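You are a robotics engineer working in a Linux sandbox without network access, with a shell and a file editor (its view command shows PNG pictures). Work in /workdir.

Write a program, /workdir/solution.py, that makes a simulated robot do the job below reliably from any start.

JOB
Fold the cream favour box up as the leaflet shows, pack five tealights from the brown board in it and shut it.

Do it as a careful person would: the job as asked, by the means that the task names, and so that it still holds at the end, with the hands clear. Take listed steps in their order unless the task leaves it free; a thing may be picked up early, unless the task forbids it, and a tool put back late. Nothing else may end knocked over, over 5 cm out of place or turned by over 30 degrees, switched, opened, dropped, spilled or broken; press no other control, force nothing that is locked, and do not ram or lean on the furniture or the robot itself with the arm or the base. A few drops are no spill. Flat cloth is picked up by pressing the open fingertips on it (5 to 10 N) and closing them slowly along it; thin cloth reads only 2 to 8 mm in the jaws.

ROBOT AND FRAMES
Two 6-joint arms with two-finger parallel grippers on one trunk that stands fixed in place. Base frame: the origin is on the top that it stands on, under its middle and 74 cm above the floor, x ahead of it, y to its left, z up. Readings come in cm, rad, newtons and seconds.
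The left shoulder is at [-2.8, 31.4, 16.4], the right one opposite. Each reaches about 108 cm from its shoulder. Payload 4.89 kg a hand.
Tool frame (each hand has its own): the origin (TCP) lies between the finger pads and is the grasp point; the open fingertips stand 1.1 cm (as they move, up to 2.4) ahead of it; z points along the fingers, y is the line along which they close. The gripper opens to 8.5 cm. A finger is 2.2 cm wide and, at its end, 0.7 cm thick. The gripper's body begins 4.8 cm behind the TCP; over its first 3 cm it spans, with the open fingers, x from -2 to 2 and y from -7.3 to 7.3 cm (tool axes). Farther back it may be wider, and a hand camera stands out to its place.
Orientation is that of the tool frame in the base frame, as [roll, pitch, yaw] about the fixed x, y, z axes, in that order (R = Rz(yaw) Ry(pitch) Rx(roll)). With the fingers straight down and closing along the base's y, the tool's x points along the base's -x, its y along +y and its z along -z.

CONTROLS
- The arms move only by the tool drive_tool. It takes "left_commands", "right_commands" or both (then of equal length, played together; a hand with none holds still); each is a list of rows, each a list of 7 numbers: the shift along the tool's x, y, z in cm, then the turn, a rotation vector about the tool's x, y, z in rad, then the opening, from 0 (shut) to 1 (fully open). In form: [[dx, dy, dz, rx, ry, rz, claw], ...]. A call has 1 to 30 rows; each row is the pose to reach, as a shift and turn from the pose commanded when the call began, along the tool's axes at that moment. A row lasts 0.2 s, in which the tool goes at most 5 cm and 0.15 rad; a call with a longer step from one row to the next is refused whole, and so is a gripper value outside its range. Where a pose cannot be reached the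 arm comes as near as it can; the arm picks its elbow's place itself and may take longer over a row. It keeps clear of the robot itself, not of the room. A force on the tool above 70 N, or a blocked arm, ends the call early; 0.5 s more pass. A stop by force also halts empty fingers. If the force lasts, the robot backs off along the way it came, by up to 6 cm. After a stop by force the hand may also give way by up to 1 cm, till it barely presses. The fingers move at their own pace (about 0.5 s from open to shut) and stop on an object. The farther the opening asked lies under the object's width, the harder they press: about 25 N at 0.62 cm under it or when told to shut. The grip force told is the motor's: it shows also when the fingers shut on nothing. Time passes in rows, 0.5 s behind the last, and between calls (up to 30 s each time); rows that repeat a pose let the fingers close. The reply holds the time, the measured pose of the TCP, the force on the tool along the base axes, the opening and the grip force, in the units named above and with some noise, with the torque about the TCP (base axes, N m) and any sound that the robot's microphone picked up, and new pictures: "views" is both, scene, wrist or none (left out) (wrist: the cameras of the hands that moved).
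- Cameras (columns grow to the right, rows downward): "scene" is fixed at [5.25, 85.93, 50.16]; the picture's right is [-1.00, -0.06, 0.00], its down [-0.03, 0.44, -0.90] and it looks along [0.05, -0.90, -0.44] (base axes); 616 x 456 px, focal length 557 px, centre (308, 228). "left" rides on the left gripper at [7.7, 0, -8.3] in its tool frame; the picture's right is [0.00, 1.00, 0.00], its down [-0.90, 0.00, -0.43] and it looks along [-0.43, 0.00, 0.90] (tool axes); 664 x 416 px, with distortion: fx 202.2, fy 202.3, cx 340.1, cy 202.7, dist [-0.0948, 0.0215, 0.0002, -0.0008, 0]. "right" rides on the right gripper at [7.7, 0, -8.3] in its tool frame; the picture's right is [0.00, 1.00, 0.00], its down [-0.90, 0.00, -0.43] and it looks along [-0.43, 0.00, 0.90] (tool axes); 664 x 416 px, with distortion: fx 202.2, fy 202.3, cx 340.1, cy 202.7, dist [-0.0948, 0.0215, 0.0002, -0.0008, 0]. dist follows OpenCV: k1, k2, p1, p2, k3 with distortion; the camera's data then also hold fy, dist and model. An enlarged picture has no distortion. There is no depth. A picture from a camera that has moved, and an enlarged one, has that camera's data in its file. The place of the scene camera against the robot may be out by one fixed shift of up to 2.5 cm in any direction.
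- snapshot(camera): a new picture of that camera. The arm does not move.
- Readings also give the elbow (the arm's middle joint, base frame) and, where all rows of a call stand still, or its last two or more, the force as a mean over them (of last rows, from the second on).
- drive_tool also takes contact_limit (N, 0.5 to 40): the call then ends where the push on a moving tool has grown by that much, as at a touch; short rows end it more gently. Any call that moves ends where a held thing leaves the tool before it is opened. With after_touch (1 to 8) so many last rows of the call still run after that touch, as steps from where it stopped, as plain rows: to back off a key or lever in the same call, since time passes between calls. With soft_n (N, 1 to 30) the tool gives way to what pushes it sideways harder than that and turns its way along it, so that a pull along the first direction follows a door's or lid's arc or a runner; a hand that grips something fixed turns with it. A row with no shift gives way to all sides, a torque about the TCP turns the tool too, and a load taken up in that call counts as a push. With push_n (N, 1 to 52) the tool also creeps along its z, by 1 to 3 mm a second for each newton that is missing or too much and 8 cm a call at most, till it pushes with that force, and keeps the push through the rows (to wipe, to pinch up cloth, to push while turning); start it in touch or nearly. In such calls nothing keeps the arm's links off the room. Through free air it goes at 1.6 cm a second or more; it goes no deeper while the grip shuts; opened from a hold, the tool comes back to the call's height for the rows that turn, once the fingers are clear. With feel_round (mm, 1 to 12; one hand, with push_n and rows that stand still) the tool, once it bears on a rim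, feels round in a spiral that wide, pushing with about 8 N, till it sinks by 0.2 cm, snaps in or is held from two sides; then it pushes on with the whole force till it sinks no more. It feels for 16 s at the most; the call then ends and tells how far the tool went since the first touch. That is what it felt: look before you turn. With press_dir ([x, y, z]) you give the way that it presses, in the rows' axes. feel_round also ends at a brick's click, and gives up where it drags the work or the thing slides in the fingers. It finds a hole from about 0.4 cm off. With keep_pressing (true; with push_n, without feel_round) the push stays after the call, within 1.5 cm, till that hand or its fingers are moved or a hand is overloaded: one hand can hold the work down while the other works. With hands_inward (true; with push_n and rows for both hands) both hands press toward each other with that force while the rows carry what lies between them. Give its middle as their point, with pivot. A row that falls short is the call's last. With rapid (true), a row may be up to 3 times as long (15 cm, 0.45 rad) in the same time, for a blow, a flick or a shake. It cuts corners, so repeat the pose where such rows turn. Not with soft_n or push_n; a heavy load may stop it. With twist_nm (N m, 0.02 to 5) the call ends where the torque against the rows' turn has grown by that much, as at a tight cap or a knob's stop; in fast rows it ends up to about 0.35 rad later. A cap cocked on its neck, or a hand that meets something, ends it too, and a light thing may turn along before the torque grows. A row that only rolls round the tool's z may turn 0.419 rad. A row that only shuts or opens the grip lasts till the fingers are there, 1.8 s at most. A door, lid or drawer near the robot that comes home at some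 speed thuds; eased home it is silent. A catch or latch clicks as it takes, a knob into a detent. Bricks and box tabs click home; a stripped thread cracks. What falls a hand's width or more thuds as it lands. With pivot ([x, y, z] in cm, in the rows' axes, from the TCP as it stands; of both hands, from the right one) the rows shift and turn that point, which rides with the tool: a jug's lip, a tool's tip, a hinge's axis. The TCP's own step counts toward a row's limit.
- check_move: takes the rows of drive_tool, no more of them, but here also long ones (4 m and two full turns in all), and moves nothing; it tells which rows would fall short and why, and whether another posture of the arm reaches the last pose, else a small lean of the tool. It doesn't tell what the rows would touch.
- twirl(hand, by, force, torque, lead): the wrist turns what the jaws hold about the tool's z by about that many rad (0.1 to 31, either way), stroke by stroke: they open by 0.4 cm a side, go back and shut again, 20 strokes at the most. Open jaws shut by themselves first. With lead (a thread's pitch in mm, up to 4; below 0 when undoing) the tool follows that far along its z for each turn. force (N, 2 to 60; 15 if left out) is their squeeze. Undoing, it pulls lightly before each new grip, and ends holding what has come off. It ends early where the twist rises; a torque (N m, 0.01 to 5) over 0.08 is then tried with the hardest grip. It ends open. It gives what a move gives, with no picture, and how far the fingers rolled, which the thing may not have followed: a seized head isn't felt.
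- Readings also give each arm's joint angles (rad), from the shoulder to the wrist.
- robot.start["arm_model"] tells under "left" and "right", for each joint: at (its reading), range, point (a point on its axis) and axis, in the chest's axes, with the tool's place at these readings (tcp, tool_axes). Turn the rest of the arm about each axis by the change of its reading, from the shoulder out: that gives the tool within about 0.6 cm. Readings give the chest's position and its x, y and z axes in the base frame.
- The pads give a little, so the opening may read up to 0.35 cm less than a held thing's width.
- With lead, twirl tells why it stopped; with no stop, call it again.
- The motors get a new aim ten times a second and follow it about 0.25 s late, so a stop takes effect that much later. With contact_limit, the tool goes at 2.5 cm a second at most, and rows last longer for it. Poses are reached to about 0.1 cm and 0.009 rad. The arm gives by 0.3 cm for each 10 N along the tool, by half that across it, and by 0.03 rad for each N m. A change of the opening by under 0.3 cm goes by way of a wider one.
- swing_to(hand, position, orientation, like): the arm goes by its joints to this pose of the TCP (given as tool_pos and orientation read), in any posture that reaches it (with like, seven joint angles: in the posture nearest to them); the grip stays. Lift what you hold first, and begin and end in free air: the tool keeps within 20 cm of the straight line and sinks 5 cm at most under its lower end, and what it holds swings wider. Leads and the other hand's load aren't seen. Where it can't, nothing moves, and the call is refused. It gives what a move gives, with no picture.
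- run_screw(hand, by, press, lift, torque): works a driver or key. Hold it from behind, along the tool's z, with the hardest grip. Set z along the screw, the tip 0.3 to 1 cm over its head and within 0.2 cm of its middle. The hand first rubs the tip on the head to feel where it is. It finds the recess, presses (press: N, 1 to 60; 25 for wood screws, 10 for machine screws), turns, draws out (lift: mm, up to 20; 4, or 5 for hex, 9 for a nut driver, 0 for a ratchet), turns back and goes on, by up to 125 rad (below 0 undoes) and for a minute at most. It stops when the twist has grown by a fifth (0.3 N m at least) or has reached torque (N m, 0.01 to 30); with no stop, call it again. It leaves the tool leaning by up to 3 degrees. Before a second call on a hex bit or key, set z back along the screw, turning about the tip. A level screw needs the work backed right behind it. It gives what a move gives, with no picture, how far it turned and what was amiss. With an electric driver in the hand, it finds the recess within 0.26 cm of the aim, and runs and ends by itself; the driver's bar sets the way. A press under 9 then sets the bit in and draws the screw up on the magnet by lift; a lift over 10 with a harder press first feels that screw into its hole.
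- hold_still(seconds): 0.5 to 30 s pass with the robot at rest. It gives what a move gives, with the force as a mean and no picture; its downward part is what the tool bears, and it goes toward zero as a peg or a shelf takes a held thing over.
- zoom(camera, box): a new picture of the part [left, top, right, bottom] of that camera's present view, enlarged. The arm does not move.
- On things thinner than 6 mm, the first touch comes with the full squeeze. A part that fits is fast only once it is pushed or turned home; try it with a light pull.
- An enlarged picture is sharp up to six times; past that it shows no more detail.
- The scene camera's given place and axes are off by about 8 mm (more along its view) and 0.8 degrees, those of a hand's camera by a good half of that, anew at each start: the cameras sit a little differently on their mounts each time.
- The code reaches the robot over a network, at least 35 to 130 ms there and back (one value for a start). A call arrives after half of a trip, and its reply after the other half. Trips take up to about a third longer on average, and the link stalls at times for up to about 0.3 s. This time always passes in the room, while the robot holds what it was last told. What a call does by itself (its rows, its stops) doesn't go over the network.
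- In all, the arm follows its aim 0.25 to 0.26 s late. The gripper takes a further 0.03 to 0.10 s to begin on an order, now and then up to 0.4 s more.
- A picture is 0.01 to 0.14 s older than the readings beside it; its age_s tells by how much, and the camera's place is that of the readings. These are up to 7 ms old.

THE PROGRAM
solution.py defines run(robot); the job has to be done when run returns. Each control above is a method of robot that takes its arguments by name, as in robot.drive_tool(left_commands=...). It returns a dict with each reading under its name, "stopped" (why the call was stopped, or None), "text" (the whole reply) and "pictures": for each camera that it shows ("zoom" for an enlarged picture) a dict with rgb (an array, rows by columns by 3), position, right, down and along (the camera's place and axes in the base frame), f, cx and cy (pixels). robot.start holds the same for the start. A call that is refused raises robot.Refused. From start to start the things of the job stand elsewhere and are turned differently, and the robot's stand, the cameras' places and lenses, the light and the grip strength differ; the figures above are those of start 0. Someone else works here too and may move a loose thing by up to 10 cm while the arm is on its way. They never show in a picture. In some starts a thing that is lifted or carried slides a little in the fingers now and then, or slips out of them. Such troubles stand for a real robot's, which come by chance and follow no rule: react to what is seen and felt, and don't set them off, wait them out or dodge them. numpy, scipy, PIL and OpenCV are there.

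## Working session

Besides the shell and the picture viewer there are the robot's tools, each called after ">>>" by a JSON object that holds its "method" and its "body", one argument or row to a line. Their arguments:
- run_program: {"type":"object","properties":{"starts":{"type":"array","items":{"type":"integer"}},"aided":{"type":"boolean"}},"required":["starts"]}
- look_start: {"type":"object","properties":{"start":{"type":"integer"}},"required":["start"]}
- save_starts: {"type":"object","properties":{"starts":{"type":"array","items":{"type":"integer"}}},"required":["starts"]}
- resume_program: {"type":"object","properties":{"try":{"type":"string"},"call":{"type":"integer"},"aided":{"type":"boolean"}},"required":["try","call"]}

Start 0 reads:
time: 0.0
left_tool_pos: [38.77, -2.46, 25.09]
left_orientation: [3.142, 0.0, 3.141]
left_ft_force: [0.4, -0.2, -0.4]
left_wrist_torque: [0.02, -0.02, -0.01]
left_gripper_width: 8.52
left_finger_force: 0.1
left_joint angles: [0.691, 0.129, 0.0, 1.679, 1.808, 1.571, 0.691]
left_elbow: [9.75, 38.28, 58.53]
right_tool_pos: [50.16, -61.14, 30.87]
right_orientation: [-3.142, 0.002, 3.141]
right_ft_force: [0.3, 0.3, -0.1]
right_wrist_torque: [0.0, -0.02, -0.01]
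right_gripper_width: 8.51
right_finger_force: 0.0
right_joint angles: [-0.691, -0.066, 0.0, 1.733, 1.667, 1.571, -0.691]
right_elbow: [4.4, -39.66, 58.6]
chest position: [0.0, 0.01, 16.38]
chest axes: [[1.0, 0.0, 0.0], [0.0, 1.0, 0.0], [0.0, 0.0, 1.0]]
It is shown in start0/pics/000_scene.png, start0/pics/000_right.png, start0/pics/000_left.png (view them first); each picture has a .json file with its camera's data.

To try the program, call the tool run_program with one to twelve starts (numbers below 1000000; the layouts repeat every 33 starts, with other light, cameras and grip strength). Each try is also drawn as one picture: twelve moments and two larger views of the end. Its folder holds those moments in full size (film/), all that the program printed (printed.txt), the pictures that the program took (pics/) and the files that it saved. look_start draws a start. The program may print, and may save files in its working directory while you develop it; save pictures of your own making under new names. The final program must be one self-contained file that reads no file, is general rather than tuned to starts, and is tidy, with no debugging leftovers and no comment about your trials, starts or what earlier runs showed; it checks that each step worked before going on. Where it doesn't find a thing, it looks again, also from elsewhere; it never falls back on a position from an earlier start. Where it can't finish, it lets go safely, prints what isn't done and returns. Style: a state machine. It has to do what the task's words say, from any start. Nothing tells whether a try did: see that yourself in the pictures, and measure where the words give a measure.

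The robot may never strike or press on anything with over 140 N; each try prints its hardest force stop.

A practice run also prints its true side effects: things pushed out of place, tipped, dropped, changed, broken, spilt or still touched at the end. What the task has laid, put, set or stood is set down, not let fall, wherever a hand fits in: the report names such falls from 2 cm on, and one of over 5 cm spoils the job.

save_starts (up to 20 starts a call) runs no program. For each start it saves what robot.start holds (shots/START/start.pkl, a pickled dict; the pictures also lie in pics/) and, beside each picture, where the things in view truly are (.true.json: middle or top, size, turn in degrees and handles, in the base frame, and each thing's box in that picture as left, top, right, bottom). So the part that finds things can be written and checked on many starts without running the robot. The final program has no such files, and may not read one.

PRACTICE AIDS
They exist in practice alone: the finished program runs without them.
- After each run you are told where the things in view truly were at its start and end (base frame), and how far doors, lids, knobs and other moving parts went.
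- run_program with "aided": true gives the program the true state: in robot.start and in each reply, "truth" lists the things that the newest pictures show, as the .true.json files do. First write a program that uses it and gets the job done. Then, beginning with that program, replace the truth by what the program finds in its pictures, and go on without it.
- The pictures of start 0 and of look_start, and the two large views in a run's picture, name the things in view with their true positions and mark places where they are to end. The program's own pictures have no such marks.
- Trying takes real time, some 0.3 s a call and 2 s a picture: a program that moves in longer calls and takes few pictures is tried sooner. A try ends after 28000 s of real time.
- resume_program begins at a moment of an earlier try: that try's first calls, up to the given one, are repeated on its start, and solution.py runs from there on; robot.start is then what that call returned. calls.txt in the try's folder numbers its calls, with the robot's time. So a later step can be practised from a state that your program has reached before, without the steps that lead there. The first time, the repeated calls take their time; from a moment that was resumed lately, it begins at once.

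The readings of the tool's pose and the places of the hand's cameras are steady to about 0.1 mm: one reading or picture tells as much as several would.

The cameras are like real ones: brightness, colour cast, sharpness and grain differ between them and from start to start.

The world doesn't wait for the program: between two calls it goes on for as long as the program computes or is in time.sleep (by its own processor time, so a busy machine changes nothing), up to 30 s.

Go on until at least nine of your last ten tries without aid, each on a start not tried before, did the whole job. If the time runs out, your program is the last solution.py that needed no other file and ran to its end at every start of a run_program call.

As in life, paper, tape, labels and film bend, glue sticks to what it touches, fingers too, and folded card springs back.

```bash
cd /workdir; ls -laR . | head -50; cat start0/pics/*.json; nproc; free -g; python3 -V
```

```text
.:
total 16
drwxr-xr-x  4 agent agent 4096 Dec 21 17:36 .
drwxr-xr-x 22 root  root  4096 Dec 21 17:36 ..
drwxr-xr-x  2 agent agent 4096 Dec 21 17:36 pics
drwxr-xr-x  3 agent agent 4096 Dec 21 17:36 start0

./pics:
total 8
drwxr-xr-x 2 agent agent 4096 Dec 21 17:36 .
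drwxr-xr-x 4 agent agent 4096 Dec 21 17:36 ..

./start0:
total 12
drwxr-xr-x 3 agent agent 4096 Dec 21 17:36 .
drwxr-xr-x 4 agent agent 4096 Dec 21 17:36 ..
drwxr-xr-x 2 agent agent 4096 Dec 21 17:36 pics

./start0/pics:
total 1032
drwxr-xr-x 2 agent agent   4096 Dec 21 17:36 .
drwxr-xr-x 3 agent agent   4096 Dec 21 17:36 ..
-rw-r--r-- 1 agent agent    268 Jan  1  1970 000_left.json
-rw-r--r-- 1 agent agent 353087 Jan  1  1970 000_left.png
-rw-r--r-- 1 agent agent    269 Jan  1  1970 000_right.json
-rw-r--r-- 1 agent agent 270718 Jan  1  1970 000_right.png
-rw-r--r-- 1 agent agent    194 Jan  1  1970 000_scene.json
-rw-r--r-- 1 agent agent 402667 Jan  1  1970 000_scene.png
{"position": [31.11, -2.48, 33.4], "right": [-0.001, 1.0, 0.001], "down": [0.9034, 0.0004, 0.4289], "along": [0.4289, 0.0014, -0.9034], "f": 202.2, "cx": 340.1, "cy": 202.7, "fy": 202.3, "dist": [-0.0948, 0.0215, 0.0002, -0.0008, 0], "model": "radial", "age_s": 0.042}{"position": [42.4, -61.25, 39.14], "right": [-0.0005, 1.0, 0.0008], "down": [0.903, 0.0001, 0.4297], "along": [0.4297, 0.0009, -0.903], "f": 202.2, "cx": 340.1, "cy": 202.7, "fy": 202.3, "dist": [-0.0948, 0.0215, 0.0002, -0.0008, 0], "model": "radial", "age_s": 0.017}{"position": [5.25, 85.93, 50.16], "right": [-0.9982, -0.0605, 0.0], "down": [-0.0264, 0.436, -0.8996], "along": [0.0544, -0.8979, -0.4368], "f": 557.3, "cx": 308.0, "cy": 228.0, "age_s": 0.022}2
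               total        used        free      shared  buff/cache   available
Mem:               3           0           3           0           0           3
Swap:              0           0           0
Python 3.13.15
```

View /workdir/start0/pics/000_scene.png

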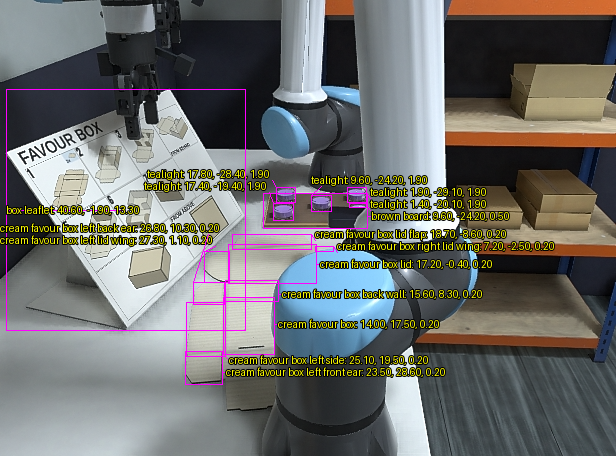

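View /workdir/start0/pics/000_left.png

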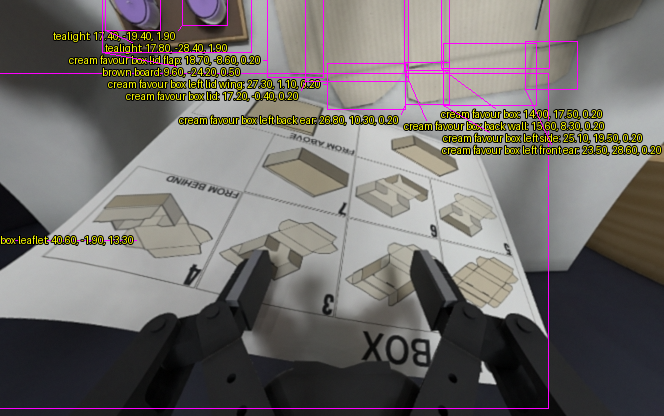

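View /workdir/start0/pics/000_right.png

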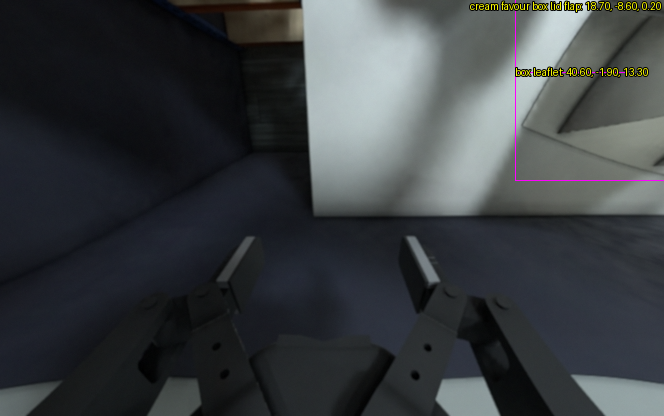

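>>> {"method": "save_starts", "body": {
  "starts": [0,1,2,3,4,5,6,7,8,9,10,11,12,13,14,15,16,17,18,19]
}}

```text
shots/0: start.pkl, pics/000_scene.true.json, pics/000_right.true.json, pics/000_left.true.json
shots/1: start.pkl, pics/000_scene.true.json, pics/000_right.true.json, pics/000_left.true.json
shots/2: start.pkl, pics/000_scene.true.json, pics/000_right.true.json, pics/000_left.true.json
shots/3: start.pkl, pics/000_scene.true.json, pics/000_right.true.json, pics/000_left.true.json
shots/4: start.pkl, pics/000_scene.true.json, pics/000_right.true.json, pics/000_left.true.json
shots/5: start.pkl, pics/000_scene.true.json, pics/000_right.true.json, pics/000_left.true.json
shots/6: start.pkl, pics/000_scene.true.json, pics/000_right.true.json, pics/000_left.true.json
shots/7: start.pkl, pics/000_scene.true.json, pics/000_right.true.json, pics/000_left.true.json
shots/8: start.pkl, pics/000_scene.true.json, pics/000_right.true.json, pics/000_left.true.json
shots/9: start.pkl, pics/000_scene.true.json, pics/000_right.true.json, pics/000_left.true.json
shots/10: start.pkl, pics/000_scene.true.json, pics/000_right.true.json, pics/000_left.true.json
shots/11: start.pkl, pics/000_scene.true.json, pics/000_right.true.json, pics/000_left.true.json
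shots/12: start.pkl, pics/000_scene.true.json, pics/000_right.true.json, pics/000_left.true.json
shots/13: start.pkl, pics/000_scene.true.json, pics/000_right.true.json, pics/000_left.true.json
shots/14: start.pkl, pics/000_scene.true.json, pics/000_right.true.json, pics/000_left.true.json
shots/15: start.pkl, pics/000_scene.true.json, pics/000_right.true.json, pics/000_left.true.json
shots/16: start.pkl, pics/000_scene.true.json, pics/000_right.true.json, pics/000_left.true.json
shots/17: start.pkl, pics/000_scene.true.json, pics/000_right.true.json, pics/000_left.true.json
shots/18: start.pkl, pics/000_scene.true.json, pics/000_right.true.json, pics/000_left.true.json
shots/19: start.pkl, pics/000_scene.true.json, pics/000_right.true.json, pics/000_left.true.json
```

>>> {"method": "look_start", "body": {
  "start": 1
}}

```text
time: 0.0
left_tool_pos: [47.44, 1.92, 29.23]
left_orientation: [3.142, 0.0, 3.141]
left_ft_force: [0.0, -0.5, -0.2]
left_wrist_torque: [0.0, 0.04, -0.03]
left_gripper_width: 8.54
left_finger_force: 0.1
left_joint angles: [0.534, 0.169, 0.0, 1.525, 1.695, 1.571, 0.534]
left_elbow: [11.86, 37.82, 58.16]
right_tool_pos: [45.67, -49.06, 26.36]
right_orientation: [3.142, 0.0, 3.141]
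right_ft_force: [-0.3, 0.1, -0.4]
right_wrist_torque: [0.0, -0.02, -0.02]
right_gripper_width: 8.51
right_finger_force: 0.0
right_joint angles: [-0.515, -0.251, 0.0, 2.002, 1.751, 1.571, -0.515]
right_elbow: [-2.76, -36.32, 57.75]
chest position: [-0.03, -0.01, 16.4]
chest axes: [[1.0, 0.0, 0.0], [0.0, 1.0, 0.0], [0.0, 0.0, 1.0]]
pictures: runs/002_start1/pics/000_scene.png, runs/002_start1/pics/000_right.png, runs/002_start1/pics/000_left.png
```

```bash
cd /workdir; ls shots/0 shots/0/pics; cat shots/0/pics/000_scene.true.json; echo; cat shots/0/pics/000_left.true.json; echo; python3 -c "
import pickle
d=pickle.load(open('shots/0/start.pkl','rb'))
for k,v in d.items():
    if k!='pictures': print(k,':',v)
for k,v in d['pictures'].items(): print(k,{a:b for a,b in v.items() if a!='rgb'})
"
```

```text
shots/0:
pics
start.pkl

shots/0/pics:
000_left.json
000_left.png
000_left.true.json
000_right.json
000_right.png
000_right.true.json
000_scene.json
000_scene.png
000_scene.true.json
{"time_s": 0.0, "things": [{"name": "cream favour box", "centre": [14.0, 17.5, 0.2], "size": [17.3, 13.3, 0.3], "yaw": -170.0, "tilt": 0, "foot_top_z": [0.0, 0.3], "box": [223, 297, 274, 354]}, {"name": "tealight", "centre": [9.6, -24.2, 1.9], "size": [4.2, 4.2, 2.0], "yaw": -87.0, "tilt": 0, "foot_top_z": [0.9, 2.9], "box": [311, 195, 331, 211]}, {"name": "tealight", "centre": [17.4, -19.4, 1.9], "size": [4.2, 4.2, 2.0], "yaw": -70.0, "tilt": 0, "foot_top_z": [0.9, 2.9], "box": [273, 203, 293, 220]}, {"name": "tealight", "centre": [1.4, -20.1, 1.9], "size": [4.2, 4.2, 2.0], "yaw": -121.0, "tilt": 0, "foot_top_z": [0.9, 2.9], "box": [349, 203, 366, 207]}, {"name": "tealight", "centre": [1.9, -29.1, 1.9], "size": [4.2, 4.2, 2.0], "yaw": -104.0, "tilt": 0, "foot_top_z": [0.9, 2.9], "box": [347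, 187, 366, 202]}, {"name": "tealight", "centre": [17.8, -28.4, 1.9], "size": [4.2, 4.2, 2.0], "yaw": -53.0, "tilt": 0, "foot_top_z": [0.9, 2.9], "box": [276, 187, 295, 202]}, {"name": "box leaflet", "centre": [40.6, -1.9, 13.3], "size": [42.0, 19.3, 26.5], "yaw": -105.0, "tilt": 0, "foot_top_z": [0.0, 26.5], "box": [6, 89, 245, 330]}, {"name": "cream favour box left lid wing", "centre": [27.3, 1.1, 0.2], "handles": [[29.2, 0.2, 0.2]], "moves": "turns", "axis": [0.18, -0.98, 0.0], "pivot": [25.3, 1.1, 0.2], "now": 0.0, "shut_open": [90.0, 0.0], "box": [204, 251, 229, 282]}, {"name": "cream favour box left back ear", "centre": [26.8, 10.3, 0.2], "handles": [[26.1, 7.9, 0.2]], "moves": "turns", "axis": [-0.98, -0.18, 0.0], "pivot": [26.3, 13.3, 0.2], "now": 0.0, "shut_open": [90.0, 0.0], "box": [193, 282, 224, 304]}, {"name": "cream favour box lid flap", "centre": [18.7, -8.6, 0.2], "handles": [[18.9, -10.1, 0.2]], "moves": "turns", "axis": [-0.98, -0.18, 0.0], "pivot": [18.3, -6.4, 0.2], "now": 0.0, "shut_open": [90.0, 0.0], "box": [232, 234, 311, 249]}, {"name": "cream favour box lid", "centre": [17.2, -0.4, 0.2], "moves": "turns", "axis": [-0.98, -0.18, 0.0], "pivot": [16.1, 5.7, 0.2], "now": -0.0, "shut_open": [90.0, 0.0], "box": [228, 244, 316, 283]}, {"name": "cream favour box back wall", "centre": [15.6, 8.3, 0.2], "moves": "turns", "axis": [-0.98, -0.18, 0.0], "pivot": [15.2, 10.9, 0.2], "now": -0.0, "shut_open": [90.0, 0.0], "box": [225, 280, 278, 301]}, {"name": "cream favour box left side", "centre": [25.1, 19.5, 0.2], "moves": "turns", "axis": [0.18, -0.98, 0.0], "pivot": [22.5, 19.0, 0.2], "now": -0.0, "shut_open": [90.0, 0.0], "box": [186, 302, 225, 356]}, {"name": "cream favour box right lid wing", "centre": [7.2, -2.5, 0.2], "handles": [[5.8, -4.0, 0.2]], "moves":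 "turns", "axis": [-0.18, 0.98, 0.0], "pivot": [9.1, -1.8, 0.2], "now": 0.0, "shut_open": [90.0, 0.0], "box": [315, 246, 333, 251]}, {"name": "cream favour box left front ear", "centre": [23.5, 28.6, 0.2], "handles": [[22.0, 30.6, 0.2]], "moves": "turns", "axis": [0.98, 0.18, 0.0], "pivot": [24.1, 25.7, 0.2], "now": -0.0, "shut_open": [90.0, 0.0], "box": [185, 351, 222, 384]}, {"name": "brown board", "centre": [9.6, -24.2, 0.5], "size": [17.0, 24.0, 0.9], "yaw": -87.0, "tilt": 0, "foot_top_z": [0.0, 0.9], "box": [263, 193, 367, 228]}]}
{"time_s": 0.0, "things": [{"name": "cream favour box", "centre": [14.0, 17.5, 0.2], "size": [17.3, 13.3, 0.3], "yaw": -170.0, "tilt": 0, "foot_top_z": [0.0, 0.3], "box": [441, -12, 549, 68]}, {"name": "tealight", "centre": [9.6, -24.2, 1.9], "size": [4.2, 4.2, 2.0], "yaw": -87.0, "tilt": 0, "foot_top_z": [0.9, 2.9]}, {"name": "tealight", "centre": [17.4, -19.4, 1.9], "size": [4.2, 4.2, 2.0], "yaw": -70.0, "tilt": 0, "foot_top_z": [0.9, 2.9], "box": [182, -12, 227, 25]}, {"name": "tealight", "centre": [1.4, -20.1, 1.9], "size": [4.2, 4.2, 2.0], "yaw": -121.0, "tilt": 0, "foot_top_z": [0.9, 2.9]}, {"name": "tealight", "centre": [1.9, -29.1, 1.9], "size": [4.2, 4.2, 2.0], "yaw": -104.0, "tilt": 0, "foot_top_z": [0.9, 2.9]}, {"name": "tealight", "centre": [17.8, -28.4, 1.9], "size": [4.2, 4.2, 2.0], "yaw": -53.0, "tilt": 0, "foot_top_z": [0.9, 2.9], "box": [105, -15, 160, 30]}, {"name": "box leaflet", "centre": [40.6, -1.9, 13.3], "size": [42.0, 19.3, 26.5], "yaw": -105.0, "tilt": 0, "foot_top_z": [0.0, 26.5], "box": [-50, 73, 548, 408]}, {"name": "cream favour box left lid wing", "centre": [27.3, 1.1, 0.2], "handles": [[29.2, 0.2, 0.2]], "moves": "turns", "axis": [0.18, -0.98, 0.0], "pivot": [25.3, 1.1, 0.2], "now": 0.0, "shut_open": [90.0,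 0.0], "box": [327, 63, 405, 109]}, {"name": "cream favour box left back ear", "centre": [26.8, 10.3, 0.2], "handles": [[26.1, 7.9, 0.2]], "moves": "turns", "axis": [-0.98, -0.18, 0.0], "pivot": [26.3, 13.3, 0.2], "now": 0.0, "shut_open": [90.0, 0.0], "box": [405, 62, 449, 104]}, {"name": "cream favour box lid flap", "centre": [18.7, -8.6, 0.2], "handles": [[18.9, -10.1, 0.2]], "moves": "turns", "axis": [-0.98, -0.18, 0.0], "pivot": [18.3, -6.4, 0.2], "now": 0.0, "shut_open": [90.0, 0.0], "box": [267, -14, 323, 77]}, {"name": "cream favour box lid", "centre": [17.2, -0.4, 0.2], "moves": "turns", "axis": [-0.98, -0.18, 0.0], "pivot": [16.1, 5.7, 0.2], "now": -0.0, "shut_open": [90.0, 0.0], "box": [305, -14, 408, 81]}, {"name": "cream favour box back wall", "centre": [15.6, 8.3, 0.2], "moves": "turns", "axis": [-0.98, -0.18, 0.0], "pivot": [15.2, 10.9, 0.2], "now": -0.0, "shut_open": [90.0, 0.0], "box": [404, -13, 449, 70]}, {"name": "cream favour box left side", "centre": [25.1, 19.5, 0.2], "moves": "turns", "axis": [0.18, -0.98, 0.0], "pivot": [22.5, 19.0, 0.2], "now": -0.0, "shut_open": [90.0, 0.0], "box": [443, 43, 536, 105]}, {"name": "cream favour box right lid wing", "centre": [7.2, -2.5, 0.2], "handles": [[5.8, -4.0, 0.2]], "moves": "turns", "axis": [-0.18, 0.98, 0.0], "pivot": [9.1, -1.8, 0.2], "now": 0.0, "shut_open": [90.0, 0.0]}, {"name": "cream favour box left front ear", "centre": [23.5, 28.6, 0.2], "handles": [[22.0, 30.6, 0.2]], "moves": "turns", "axis": [0.98, 0.18, 0.0], "pivot": [24.1, 25.7, 0.2], "now": -0.0, "shut_open": [90.0, 0.0], "box": [525, 41, 577, 89]}, {"name": "brown board", "centre": [9.6, -24.2, 0.5], "size": [17.0, 24.0, 0.9], "yaw": -87.0, "tilt": 0, "foot_top_z": [0.0, 0.9], "box": [102, -15, 251, 52]}]}
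stopped : None
text : time: 0.0
left_tool_pos: [38.77, -2.46, 25.09]
left_orientation: [3.142, 0.0, 3.141]
left_ft_force: [0.4, -0.2, -0.4]
left_wrist_torque: [0.02, -0.02, -0.01]
left_gripper_width: 8.52
left_finger_force: 0.1
left_joint angles: [0.691, 0.129, 0.0, 1.679, 1.808, 1.571, 0.691]
left_elbow: [9.75, 38.28, 58.53]
right_tool_pos: [50.16, -61.14, 30.87]
right_orientation: [-3.142, 0.002, 3.141]
right_ft_force: [0.3, 0.3, -0.1]
right_wrist_torque: [0.0, -0.02, -0.01]
right_gripper_width: 8.51
right_finger_force: 0.0
right_joint angles: [-0.691, -0.066, 0.0, 1.733, 1.667, 1.571, -0.691]
right_elbow: [4.4, -39.66, 58.6]
chest position: [0.0, 0.01, 16.38]
chest axes: [[1.0, 0.0, 0.0], [0.0, 1.0, 0.0], [0.0, 0.0, 1.0]]
time : 0.0
left_tool_pos : [38.77, -2.46, 25.09]
left_orientation : [3.142, 0.0, 3.141]
left_ft_force : [0.4, -0.2, -0.4]
left_wrist_torque : [0.02, -0.02, -0.01]
left_gripper_width : 8.52
left_finger_force : 0.1
left_joint angles : [0.691, 0.129, 0.0, 1.679, 1.808, 1.571, 0.691]
left_elbow : [9.75, 38.28, 58.53]
right_tool_pos : [50.16, -61.14, 30.87]
right_orientation : [-3.142, 0.002, 3.141]
right_ft_force : [0.3, 0.3, -0.1]
right_wrist_torque : [0.0, -0.02, -0.01]
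right_gripper_width : 8.51
right_finger_force : 0.0
right_joint angles : [-0.691, -0.066, 0.0, 1.733, 1.667, 1.571, -0.691]
right_elbow : [4.4, -39.66, 58.6]
chest position : [0.0, 0.01, 16.38]
chest axes : [[1.0, 0.0, 0.0], [0.0, 1.0, 0.0], [0.0, 0.0, 1.0]]
arm_model : {'left': {'at': [0.69045, 0.12915, 0.0, 1.6797, 1.80903, 1.57062, 0.69028], 'range': [[-2.96706, 2.96706], [-1.65806, 1.95477], [0.0, 0.0], [0.03491, 2.86234], [-1.15192, 4.76475], [-2.96706, 2.96706], [-3.05433, 3.05433]], 'point': [[6.0, 42.0, 0.0], [-2.79, 31.36, 0.0], [-2.79, 31.36, 0.0], [9.77, 37.97, 42.15], [39.15, 13.71, 32.91], [31.06, 3.92, 32.91], [38.77, -2.45, 22.91]], 'axis': [[0.0, 0.0, -1.0], [0.6368, 0.771, 0.0], [0.0, 0.0, 0.0], [0.6368, 0.771, 0.0], [-0.6368, -0.771, 0.0], [0.771, -0.6368, 0.0002], [-0.0001, 0.0002, 1.0]], 'slides': [False, False, False, False, False, False, False], 'tcp': [38.77, -2.45, 8.7], 'tool_axes': [[-1.0, 0.0001, -0.0001], [0.0001, 1.0, -0.0002], [0.0001, -0.0002, -1.0]]}, 'right': {'at': [-0.69185, -0.0665, 0.0, 1.73311, 1.66731, 1.57027, -0.6915], 'range': [[-2.96706, 2.96706], [-1.65806, 1.95477], [0.0, 0.0], [0.03491, 2.86234], [-1.15192, 4.76475], [-2.96706, 2.96706], [-3.05433, 3.05433]], 'point': [[6.0, -42.0, 0.0], [14.8, -31.37, 0.0], [14.8, -31.37, 0.0], [4.27, -39.66, 42.41], [34.32, -64.55, 38.66], [42.42, -54.77, 38.66], [50.13, -61.15, 28.67]], 'axis': [[0.0, 0.0, 1.0], [0.6379, 0.7701, 0.0], [0.0, 0.0, 0.0], [0.6379, 0.7701, 0.0], [-0.6379, -0.7701, 0.0], [-0.7701, 0.6379, -0.0007], [0.0009, 0.0, -1.0]], 'slides': [False, False, False, False, False, False, False], 'tcp': [50.15, -61.15, 14.46], 'tool_axes': [[-1.0, 0.0002, -0.0009], [0.0002, 1.0, 0.0], [0.0009, 0.0, -1.0]]}}
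scene {'position': array([ 5.25, 85.93, 50.16]), 'right': array([-0.9982, -0.0605,  0.    ]), 'down': array([-0.0264,  0.436 , -0.8996]), 'along': array([ 0.0544, -0.8979, -0.4368]), 'f': 557.3, 'cx': 308.0, 'cy': 228.0, 'age_s': 0.022}
right {'position': array([ 42.4 , -61.25,  39.14]), 'right': array([-5.e-04,  1.e+00,  8.e-04]), 'down': array([9.030e-01, 1.000e-04, 4.297e-01]), 'along': array([ 4.297e-01,  9.000e-04, -9.030e-01]), 'f': 202.2, 'cx': 340.1, 'cy': 202.7, 'fy': 202.3, 'dist': array([-0.0948,  0.0215,  0.0002, -0.0008,  0.    ]), 'model': 'radial', 'age_s': 0.017}
left {'position': array([31.11, -2.48, 33.4 ]), 'right': array([-0.001,  1.   ,  0.001]), 'down': array([9.034e-01, 4.000e-04, 4.289e-01]), 'along': array([ 0.4289,  0.0014, -0.9034]), 'f': 202.2, 'cx': 340.1, 'cy': 202.7, 'fy': 202.3, 'dist': array([-0.0948,  0.0215,  0.0002, -0.0008,  0.    ]), 'model': 'radial', 'age_s': 0.042}
```

View /workdir/runs/002_start1/pics/000_scene.png

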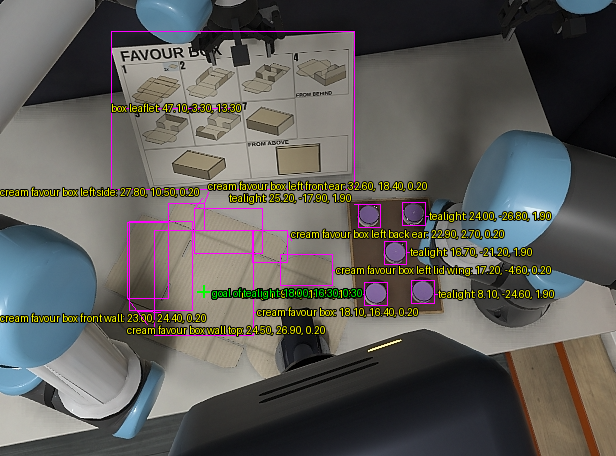

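>>> {"method": "save_starts", "body": {
  "starts": [20,21,22,23,24,25,26,27,28,29,30,31,32]
}}

```text
shots/20: start.pkl, pics/000_scene.true.json, pics/000_right.true.json, pics/000_left.true.json
shots/21: start.pkl, pics/000_scene.true.json, pics/000_right.true.json, pics/000_left.true.json
shots/22: start.pkl, pics/000_scene.true.json, pics/000_right.true.json, pics/000_left.true.json
shots/23: start.pkl, pics/000_scene.true.json, pics/000_right.true.json, pics/000_left.true.json
shots/24: start.pkl, pics/000_scene.true.json, pics/000_right.true.json, pics/000_left.true.json
shots/25: start.pkl, pics/000_scene.true.json, pics/000_right.true.json, pics/000_left.true.json
shots/26: start.pkl, pics/000_scene.true.json, pics/000_right.true.json, pics/000_left.true.json
shots/27: start.pkl, pics/000_scene.true.json, pics/000_right.true.json, pics/000_left.true.json
shots/28: start.pkl, pics/000_scene.true.json, pics/000_right.true.json, pics/000_left.true.json
shots/29: start.pkl, pics/000_scene.true.json, pics/000_right.true.json, pics/000_left.true.json
shots/30: start.pkl, pics/000_scene.true.json, pics/000_right.true.json, pics/000_left.true.json
shots/31: start.pkl, pics/000_scene.true.json, pics/000_right.true.json, pics/000_left.true.json
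shots/32: start.pkl, pics/000_scene.true.json, pics/000_right.true.json, pics/000_left.true.json
```

```bash
cd /workdir; mkdir -p tools tmp; cat > tools/mont.py <<'E'
import sys, numpy as np
from PIL import Image, ImageDraw
def mont(files, out, cols=3, scale=1.0, labels=None):
    ims=[Image.open(f).convert('RGB') if isinstance(f,str) else Image.fromarray(f) for f in files]
    w=max(i.width for i in ims); h=max(i.height for i in ims)
    w=int(w*scale);h=int(h*scale)
    rows=(len(ims)+cols-1)//cols
    M=Image.new('RGB',(w*cols,h*rows))
    for k,i in enumerate(ims):
        i=i.resize((int(i.width*scale),int(i.height*scale)),Image.LANCZOS)
        d=ImageDraw.Draw(i); d.text((3,3),labels[k] if labels else (files[k][-40:] if isinstance(files[k],str) else str(k)),fill=(255,255,0))
        M.paste(i,((k%cols)*w,(k//cols)*h))
    M.save(out)
if __name__=='__main__':
    mont(sys.argv[4:],sys.argv[1],int(sys.argv[2]),float(sys.argv[3]))
E
python3 tools/mont.py tmp/m1.png 3 1 shots/{0,1,2,3,4,5,6,7,8}/pics/000_scene.png
python3 tools/mont.py tmp/m2.png 3 1 shots/{9,10,11,12,13,14,15,16,17}/pics/000_scene.png
```

```text
(no output)
```

View /workdir/tmp/m1.png

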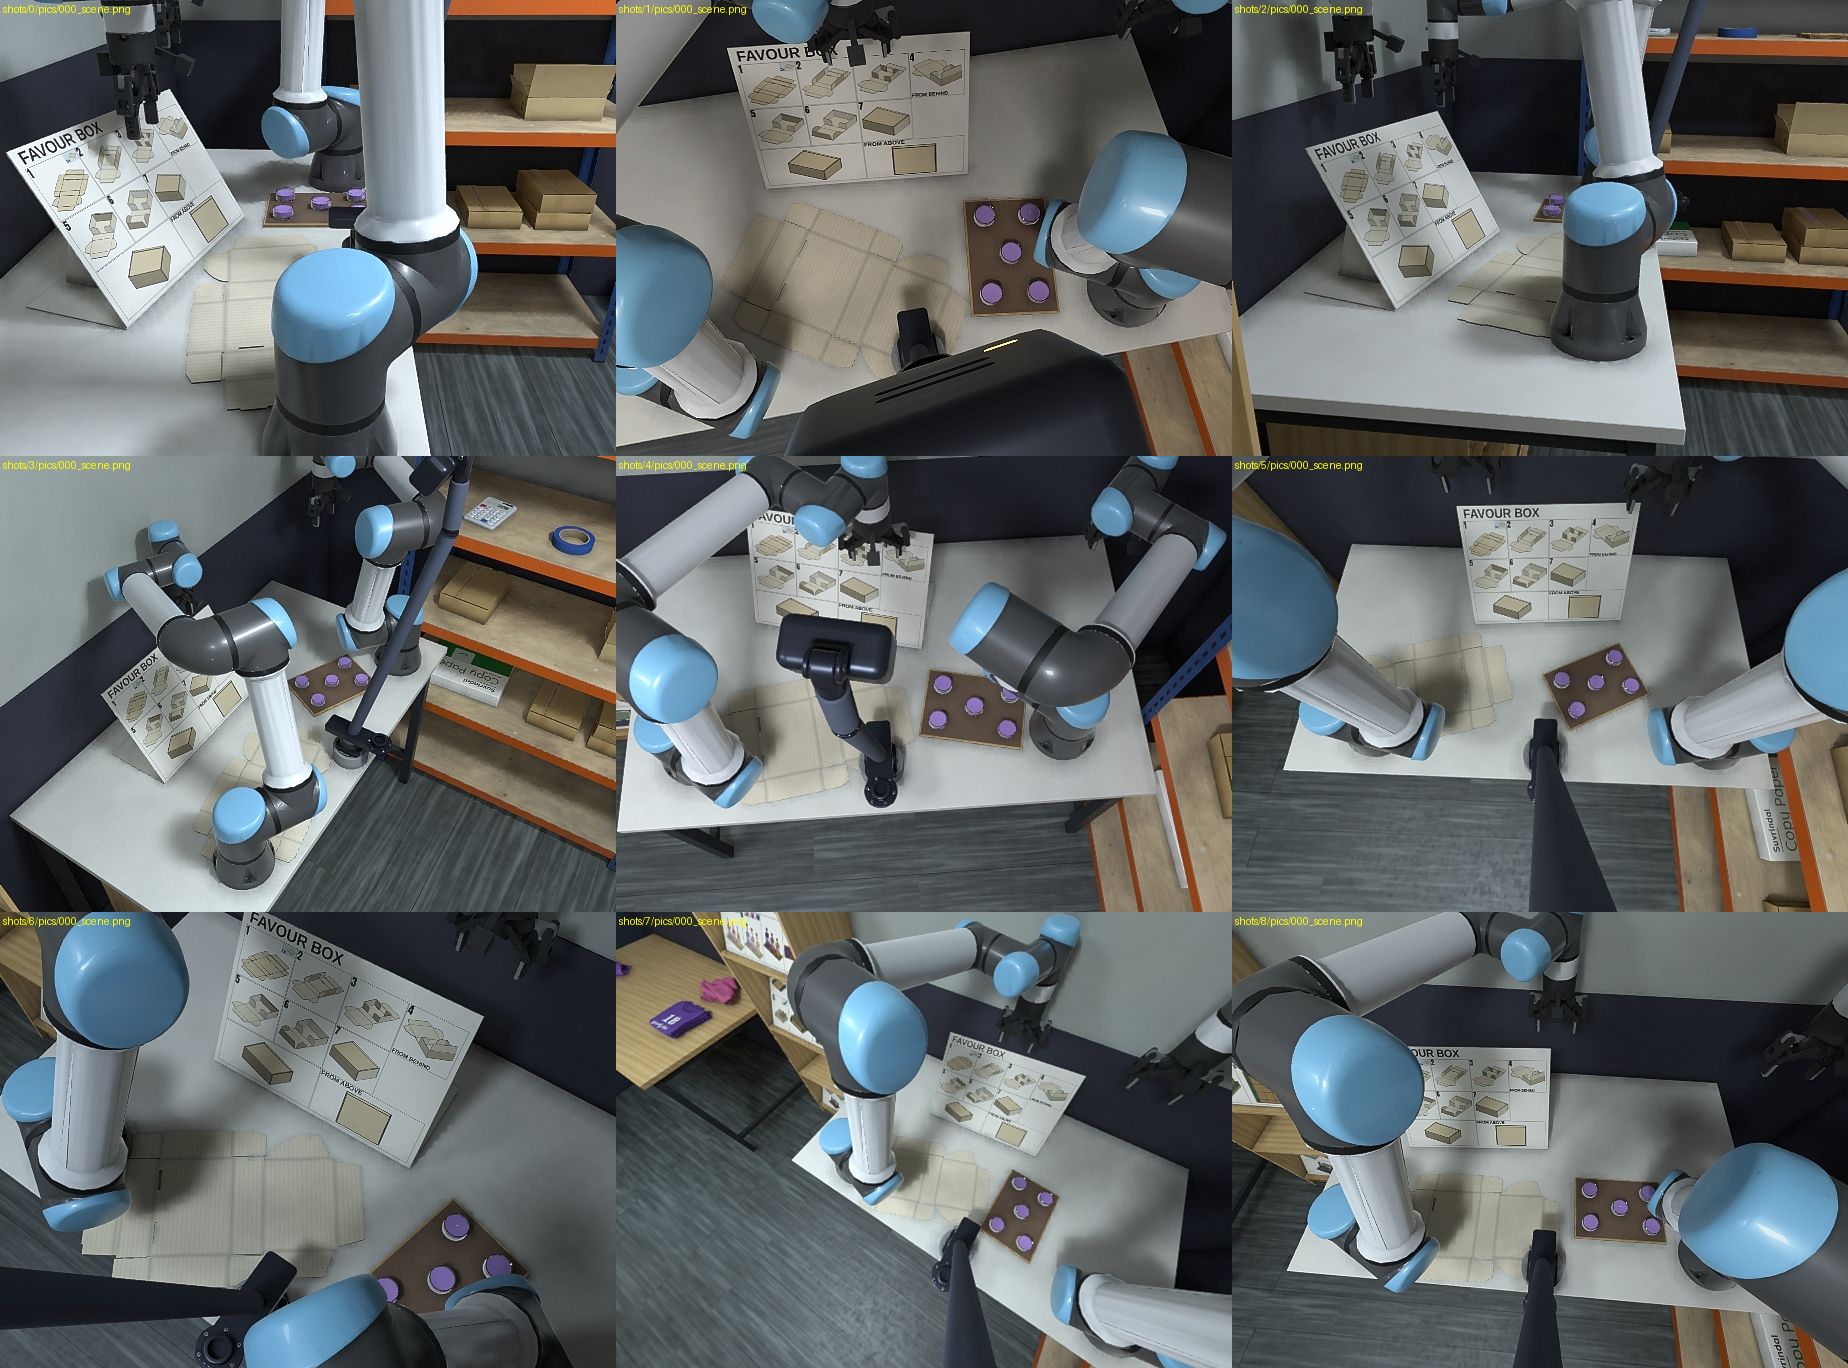

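```bash
cd /workdir; cat > tools/lay.py <<'E'
import json,glob,pickle,numpy as np
for s in range(33):
    th={}
    tl=[]
    for c in ['scene','left','right']:
        for t in json.load(open(f'shots/{s}/pics/000_{c}.true.json'))['things']:
            if t['name']=='tealight':
                if t['centre'] not in tl: tl.append(t['centre'])
            th[t['name']]=t
    b=th.get('cream favour box'); br=th.get('brown board'); lf=th.get('box leaflet')
    d=pickle.load(open(f'shots/{s}/start.pkl','rb'))
    f=lambda t:(t['centre'][:2],t['size'],t['yaw']) if t else None
    print(s,'box',f(b),'brd',f(br),'lf',f(lf)[0::2],len(tl),th['tealight']['size'], 'L',d['left_tool_pos'],'R',d['right_tool_pos'], d['arm_model']['left']['point'][0])
names=set()
for f in glob.glob('shots/*/pics/*.true.json'):
    for t in json.load(open(f))['things']: names.add(t['name'])
print(sorted(names))
E
python3 tools/lay.py
```

```text
0 box ([14.0, 17.5], [17.3, 13.3, 0.3], -170.0) brd ([9.6, -24.2], [17.0, 24.0, 0.9], -87.0) lf ([40.6, -1.9], -105.0) 5 [4.2, 4.2, 2.0] L [38.77, -2.46, 25.09] R [50.16, -61.14, 30.87] [6.0, 42.0, 0.0]
1 box ([18.1, 16.4], [17.3, 13.3, 0.3], 149.0) brd None lf ([47.1, 3.3], -95.0) 5 [4.2, 4.2, 2.0] L [47.44, 1.92, 29.23] R [45.67, -49.06, 26.36] [6.0, 42.0, 0.0]
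2 box ([16.7, 24.6], [17.3, 13.3, 0.3], 165.0) brd None lf ([43.8, 15.7], -104.0) 2 [4.2, 4.2, 2.0] L [55.42, 8.72, 31.57] R [48.08, -28.9, 25.72] [6.0, 42.0, 0.0]
3 box ([11.7, 27.3], [17.3, 13.3, 0.3], -168.0) brd None lf ([46.7, 14.0], -90.0) 5 [4.2, 4.2, 2.0] L [56.1, 1.25, 25.37] R [43.35, -56.44, 33.12] [6.0, 42.0, 0.0]
4 box ([8.2, 21.5], [17.3, 13.3, 0.3], -172.0) brd ([12.4, -22.2], [17.0, 24.0, 0.9], 168.0) lf ([43.1, 7.0], -104.0) 5 [4.2, 4.2, 2.0] L [38.8, -2.03, 27.36] R [39.71, -53.83, 24.32] [6.0, 42.0, 0.0]
5 box ([18.2, 28.0], [17.3, 13.3, 0.3], 15.0) brd ([19.7, -13.2], [17.0, 24.0, 0.9], -154.0) lf ([47.9, 0.7], -86.0) 5 [4.2, 4.2, 2.0] L [52.92, 18.6, 30.64] R [51.81, -21.56, 27.95] [6.0, 42.0, 0.0]
6 box ([8.2, 20.1], [17.3, 13.3, 0.3], -144.0) brd ([20.4, -20.7], [17.0, 24.0, 0.9], -105.0) lf ([43.5, 14.6], -88.0) 4 [4.2, 4.2, 2.0] L [56.03, -2.76, 31.02] R [33.35, -45.14, 32.8] [6.0, 42.0, 0.0]
7 box ([11.5, 26.2], [17.3, 13.3, 0.3], -160.0) brd None lf ([48.8, 12.1], -85.0) 5 [4.2, 4.2, 2.0] L [57.83, 13.59, 27.13] R [51.83, -21.41, 32.82] [6.0, 42.0, 0.0]
8 box ([9.5, 24.8], [17.3, 13.3, 0.3], -178.0) brd None lf ([41.9, 22.4], -86.0) 5 [4.2, 4.2, 2.0] L [56.1, 0.71, 26.89] R [39.01, -48.73, 33.22] [6.0, 42.0, 0.0]
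9 box ([6.8, 22.3], [17.3, 13.3, 0.3], 156.0) brd ([11.8, -22.0], [17.0, 24.0, 0.9], -176.0) lf ([41.9, 6.5], -79.0) 5 [4.2, 4.2, 2.0] L [38.82, -0.84, 25.42] R [40.74, -45.05, 31.83] [6.0, 42.0, 0.0]
10 box ([8.7, 18.5], [17.3, 13.3, 0.3], 156.0) brd ([14.0, -20.1], [17.0, 24.0, 0.9], -100.0) lf ([42.3, 15.3], -97.0) 5 [4.2, 4.2, 2.0] L [38.83, -1.51, 26.51] R [52.27, -56.6, 32.48] [6.0, 42.0, 0.0]
11 box ([13.4, 22.5], [17.3, 13.3, 0.3], 3.0) brd ([15.9, -22.6], [17.0, 24.0, 0.9], -110.0) lf ([47.9, 2.0], -90.0) 4 [4.2, 4.2, 2.0] L [47.03, -6.48, 24.4] R [32.98, -50.84, 31.6] [6.0, 42.0, 0.0]
12 box ([9.2, 20.9], [17.3, 13.3, 0.3], 158.0) brd ([21.4, -24.2], [17.0, 24.0, 0.9], -75.0) lf ([42.7, 15.6], -99.0) 5 [4.2, 4.2, 2.0] L [38.73, -2.87, 25.49] R [34.24, -44.48, 27.18] [6.0, 42.0, 0.0]
13 box ([10.6, 17.2], [17.3, 13.3, 0.3], 156.0) brd ([16.3, -21.3], [17.0, 24.0, 0.9], -93.0) lf ([45.1, 1.5], -85.0) 5 [4.2, 4.2, 2.0] L [56.08, 1.74, 24.22] R [35.95, -47.57, 30.0] [6.0, 42.0, 0.0]Traceback (most recent call last):
  File "/workdir/tools/lay.py", line 13, in <module>
    print(s,'box',f(b),'brd',f(br),'lf',f(lf)[0::2],len(tl),th['tealight']['size'], 'L',d['left_tool_pos'],'R',d['right_tool_pos'], d['arm_model']['left']['point'][0])
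                                        ~~~~~^^^^^^
TypeError: 'NoneType' object is not subscriptable
```

```bash
cd /workdir; cat > tools/lay.py <<'E'
import json,glob,pickle,numpy as np
for s in range(33):
    th={}
    tl=[]
    for c in ['scene','left','right']:
        for t in json.load(open(f'shots/{s}/pics/000_{c}.true.json'))['things']:
            if t['name']=='tealight':
                if t['centre'] not in tl: tl.append(t['centre'])
            th[t['name']]=t
    b=th.get('cream favour box'); br=th.get('brown board'); lf=th.get('box leaflet')
    d=pickle.load(open(f'shots/{s}/start.pkl','rb'))
    f=lambda t:(t['centre'][:2],t['yaw']) if t else None
    lid=th.get('cream favour box lid')
    a=None
    if lid and b: 
        v=np.array(lid['centre'])-b['centre']; a=round(np.degrees(np.arctan2(v[1],v[0])))
    print(s,'box',f(b),b['size'][:2] if b else '','liddir',a,'brd',f(br),'lf',f(lf),len(tl))
names=set()
for f in glob.glob('shots/*/pics/*.true.json'):
    for t in json.load(open(f))['things']: names.add(t['name'])
print(sorted(names))
E
python3 tools/lay.py
```

```text
0 box ([14.0, 17.5], -170.0) [17.3, 13.3] liddir -80 brd ([9.6, -24.2], -87.0) lf ([40.6, -1.9], -105.0) 5
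1 box ([18.1, 16.4], 149.0) [17.3, 13.3] liddir None brd None lf ([47.1, 3.3], -95.0) 5
2 box ([16.7, 24.6], 165.0) [17.3, 13.3] liddir None brd None lf ([43.8, 15.7], -104.0) 2
3 box ([11.7, 27.3], -168.0) [17.3, 13.3] liddir None brd None lf ([46.7, 14.0], -90.0) 5
4 box ([8.2, 21.5], -172.0) [17.3, 13.3] liddir -82 brd ([12.4, -22.2], 168.0) lf ([43.1, 7.0], -104.0) 5
5 box ([18.2, 28.0], 15.0) [17.3, 13.3] liddir None brd ([19.7, -13.2], -154.0) lf ([47.9, 0.7], -86.0) 5
6 box ([8.2, 20.1], -144.0) [17.3, 13.3] liddir None brd ([20.4, -20.7], -105.0) lf ([43.5, 14.6], -88.0) 4
7 box ([11.5, 26.2], -160.0) [17.3, 13.3] liddir None brd None lf ([48.8, 12.1], -85.0) 5
8 box ([9.5, 24.8], -178.0) [17.3, 13.3] liddir None brd None lf ([41.9, 22.4], -86.0) 5
9 box ([6.8, 22.3], 156.0) [17.3, 13.3] liddir None brd ([11.8, -22.0], -176.0) lf ([41.9, 6.5], -79.0) 5
10 box ([8.7, 18.5], 156.0) [17.3, 13.3] liddir None brd ([14.0, -20.1], -100.0) lf ([42.3, 15.3], -97.0) 5
11 box ([13.4, 22.5], 3.0) [17.3, 13.3] liddir None brd ([15.9, -22.6], -110.0) lf ([47.9, 2.0], -90.0) 4
12 box ([9.2, 20.9], 158.0) [17.3, 13.3] liddir -112 brd ([21.4, -24.2], -75.0) lf ([42.7, 15.6], -99.0) 5
13 box ([10.6, 17.2], 156.0) [17.3, 13.3] liddir None brd ([16.3, -21.3], -93.0) lf ([45.1, 1.5], -85.0) 5
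14 box ([17.9, -19.0], -3.0) [17.3, 13.3] liddir 87 brd None lf None 5
15 box ([9.0, 24.0], 156.0) [17.3, 13.3] liddir None brd ([14.8, -17.7], -9.0) lf ([46.3, 10.9], -75.0) 4
16 box ([9.1, -20.8], 6.0) [17.3, 13.3] liddir None brd None lf None 5
17 box ([20.5, 19.9], 19.0) [17.3, 13.3] liddir None brd ([20.2, -13.4], 25.0) lf ([47.2, 11.7], -88.0) 5
18 box ([12.3, 22.2], -142.0) [17.3, 13.3] liddir -52 brd None lf ([48.3, 4.6], -100.0) 3
19 box ([14.2, -20.1], 18.0) [17.3, 13.3] liddir None brd None lf None 4
20 box ([16.8, -26.0], -17.0) [17.3, 13.3] liddir 73 brd None lf None 5
21 box ([6.4, -24.0], -33.0) [17.3, 13.3] liddir 57 brd ([9.2, 23.7], -69.0) lf None 5
22 box ([5.4, 20.5], -155.0) [17.3, 13.3] liddir -65 brd ([12.5, -18.9], -76.0) lf ([39.2, 14.3], -90.0) 5
23 box ([17.6, 26.2], 159.0) [17.3, 13.3] liddir None brd None lf ([47.4, 3.9], -93.0) 5
24 box ([14.9, 22.2], -179.0) [17.3, 13.3] liddir None brd None lf ([43.4, -2.6], -96.0) 4
25 box ([18.0, 27.5], -8.0) [17.3, 13.3] liddir None brd None lf ([48.3, -0.5], -93.0) 5
26 box ([14.2, 23.2], -170.0) [17.3, 13.3] liddir None brd None lf ([45.1, 9.7], -85.0) 5
27 box ([8.3, 22.3], 160.0) [17.3, 13.3] liddir None brd ([20.4, -18.5], -96.0) lf ([42.4, 20.6], -96.0) 5
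28 box ([3.8, 21.4], 143.0) [17.3, 13.3] liddir None brd None lf ([37.1, 18.4], -85.0) 5
29 box ([16.7, -26.5], 169.0) [17.3, 13.3] liddir None brd None lf None 5
30 box ([9.4, 27.0], -7.0) [17.3, 13.3] liddir None brd ([15.1, -25.0], -103.0) lf ([37.7, 10.3], -97.0) 5
31 box ([11.7, 22.5], 171.0) [17.3, 13.3] liddir None brd None lf ([40.0, -3.4], -98.0) 5
32 box ([8.5, 21.2], 155.0) [17.3, 13.3] liddir None brd None lf ([49.4, 9.2], -94.0) 5
['box leaflet', 'brown board', 'cream favour box', 'cream favour box back wall', 'cream favour box front wall', 'cream favour box inner wall', 'cream favour box inside', 'cream favour box left back ear', 'cream favour box left front ear', 'cream favour box left lid wing', 'cream favour box left side', 'cream favour box lid', 'cream favour box lid flap', 'cream favour box right back ear', 'cream favour box right front ear', 'cream favour box right lid wing', 'cream favour box right side', 'cream favour box wall top', 'large taped parcel', 'tealight']
```

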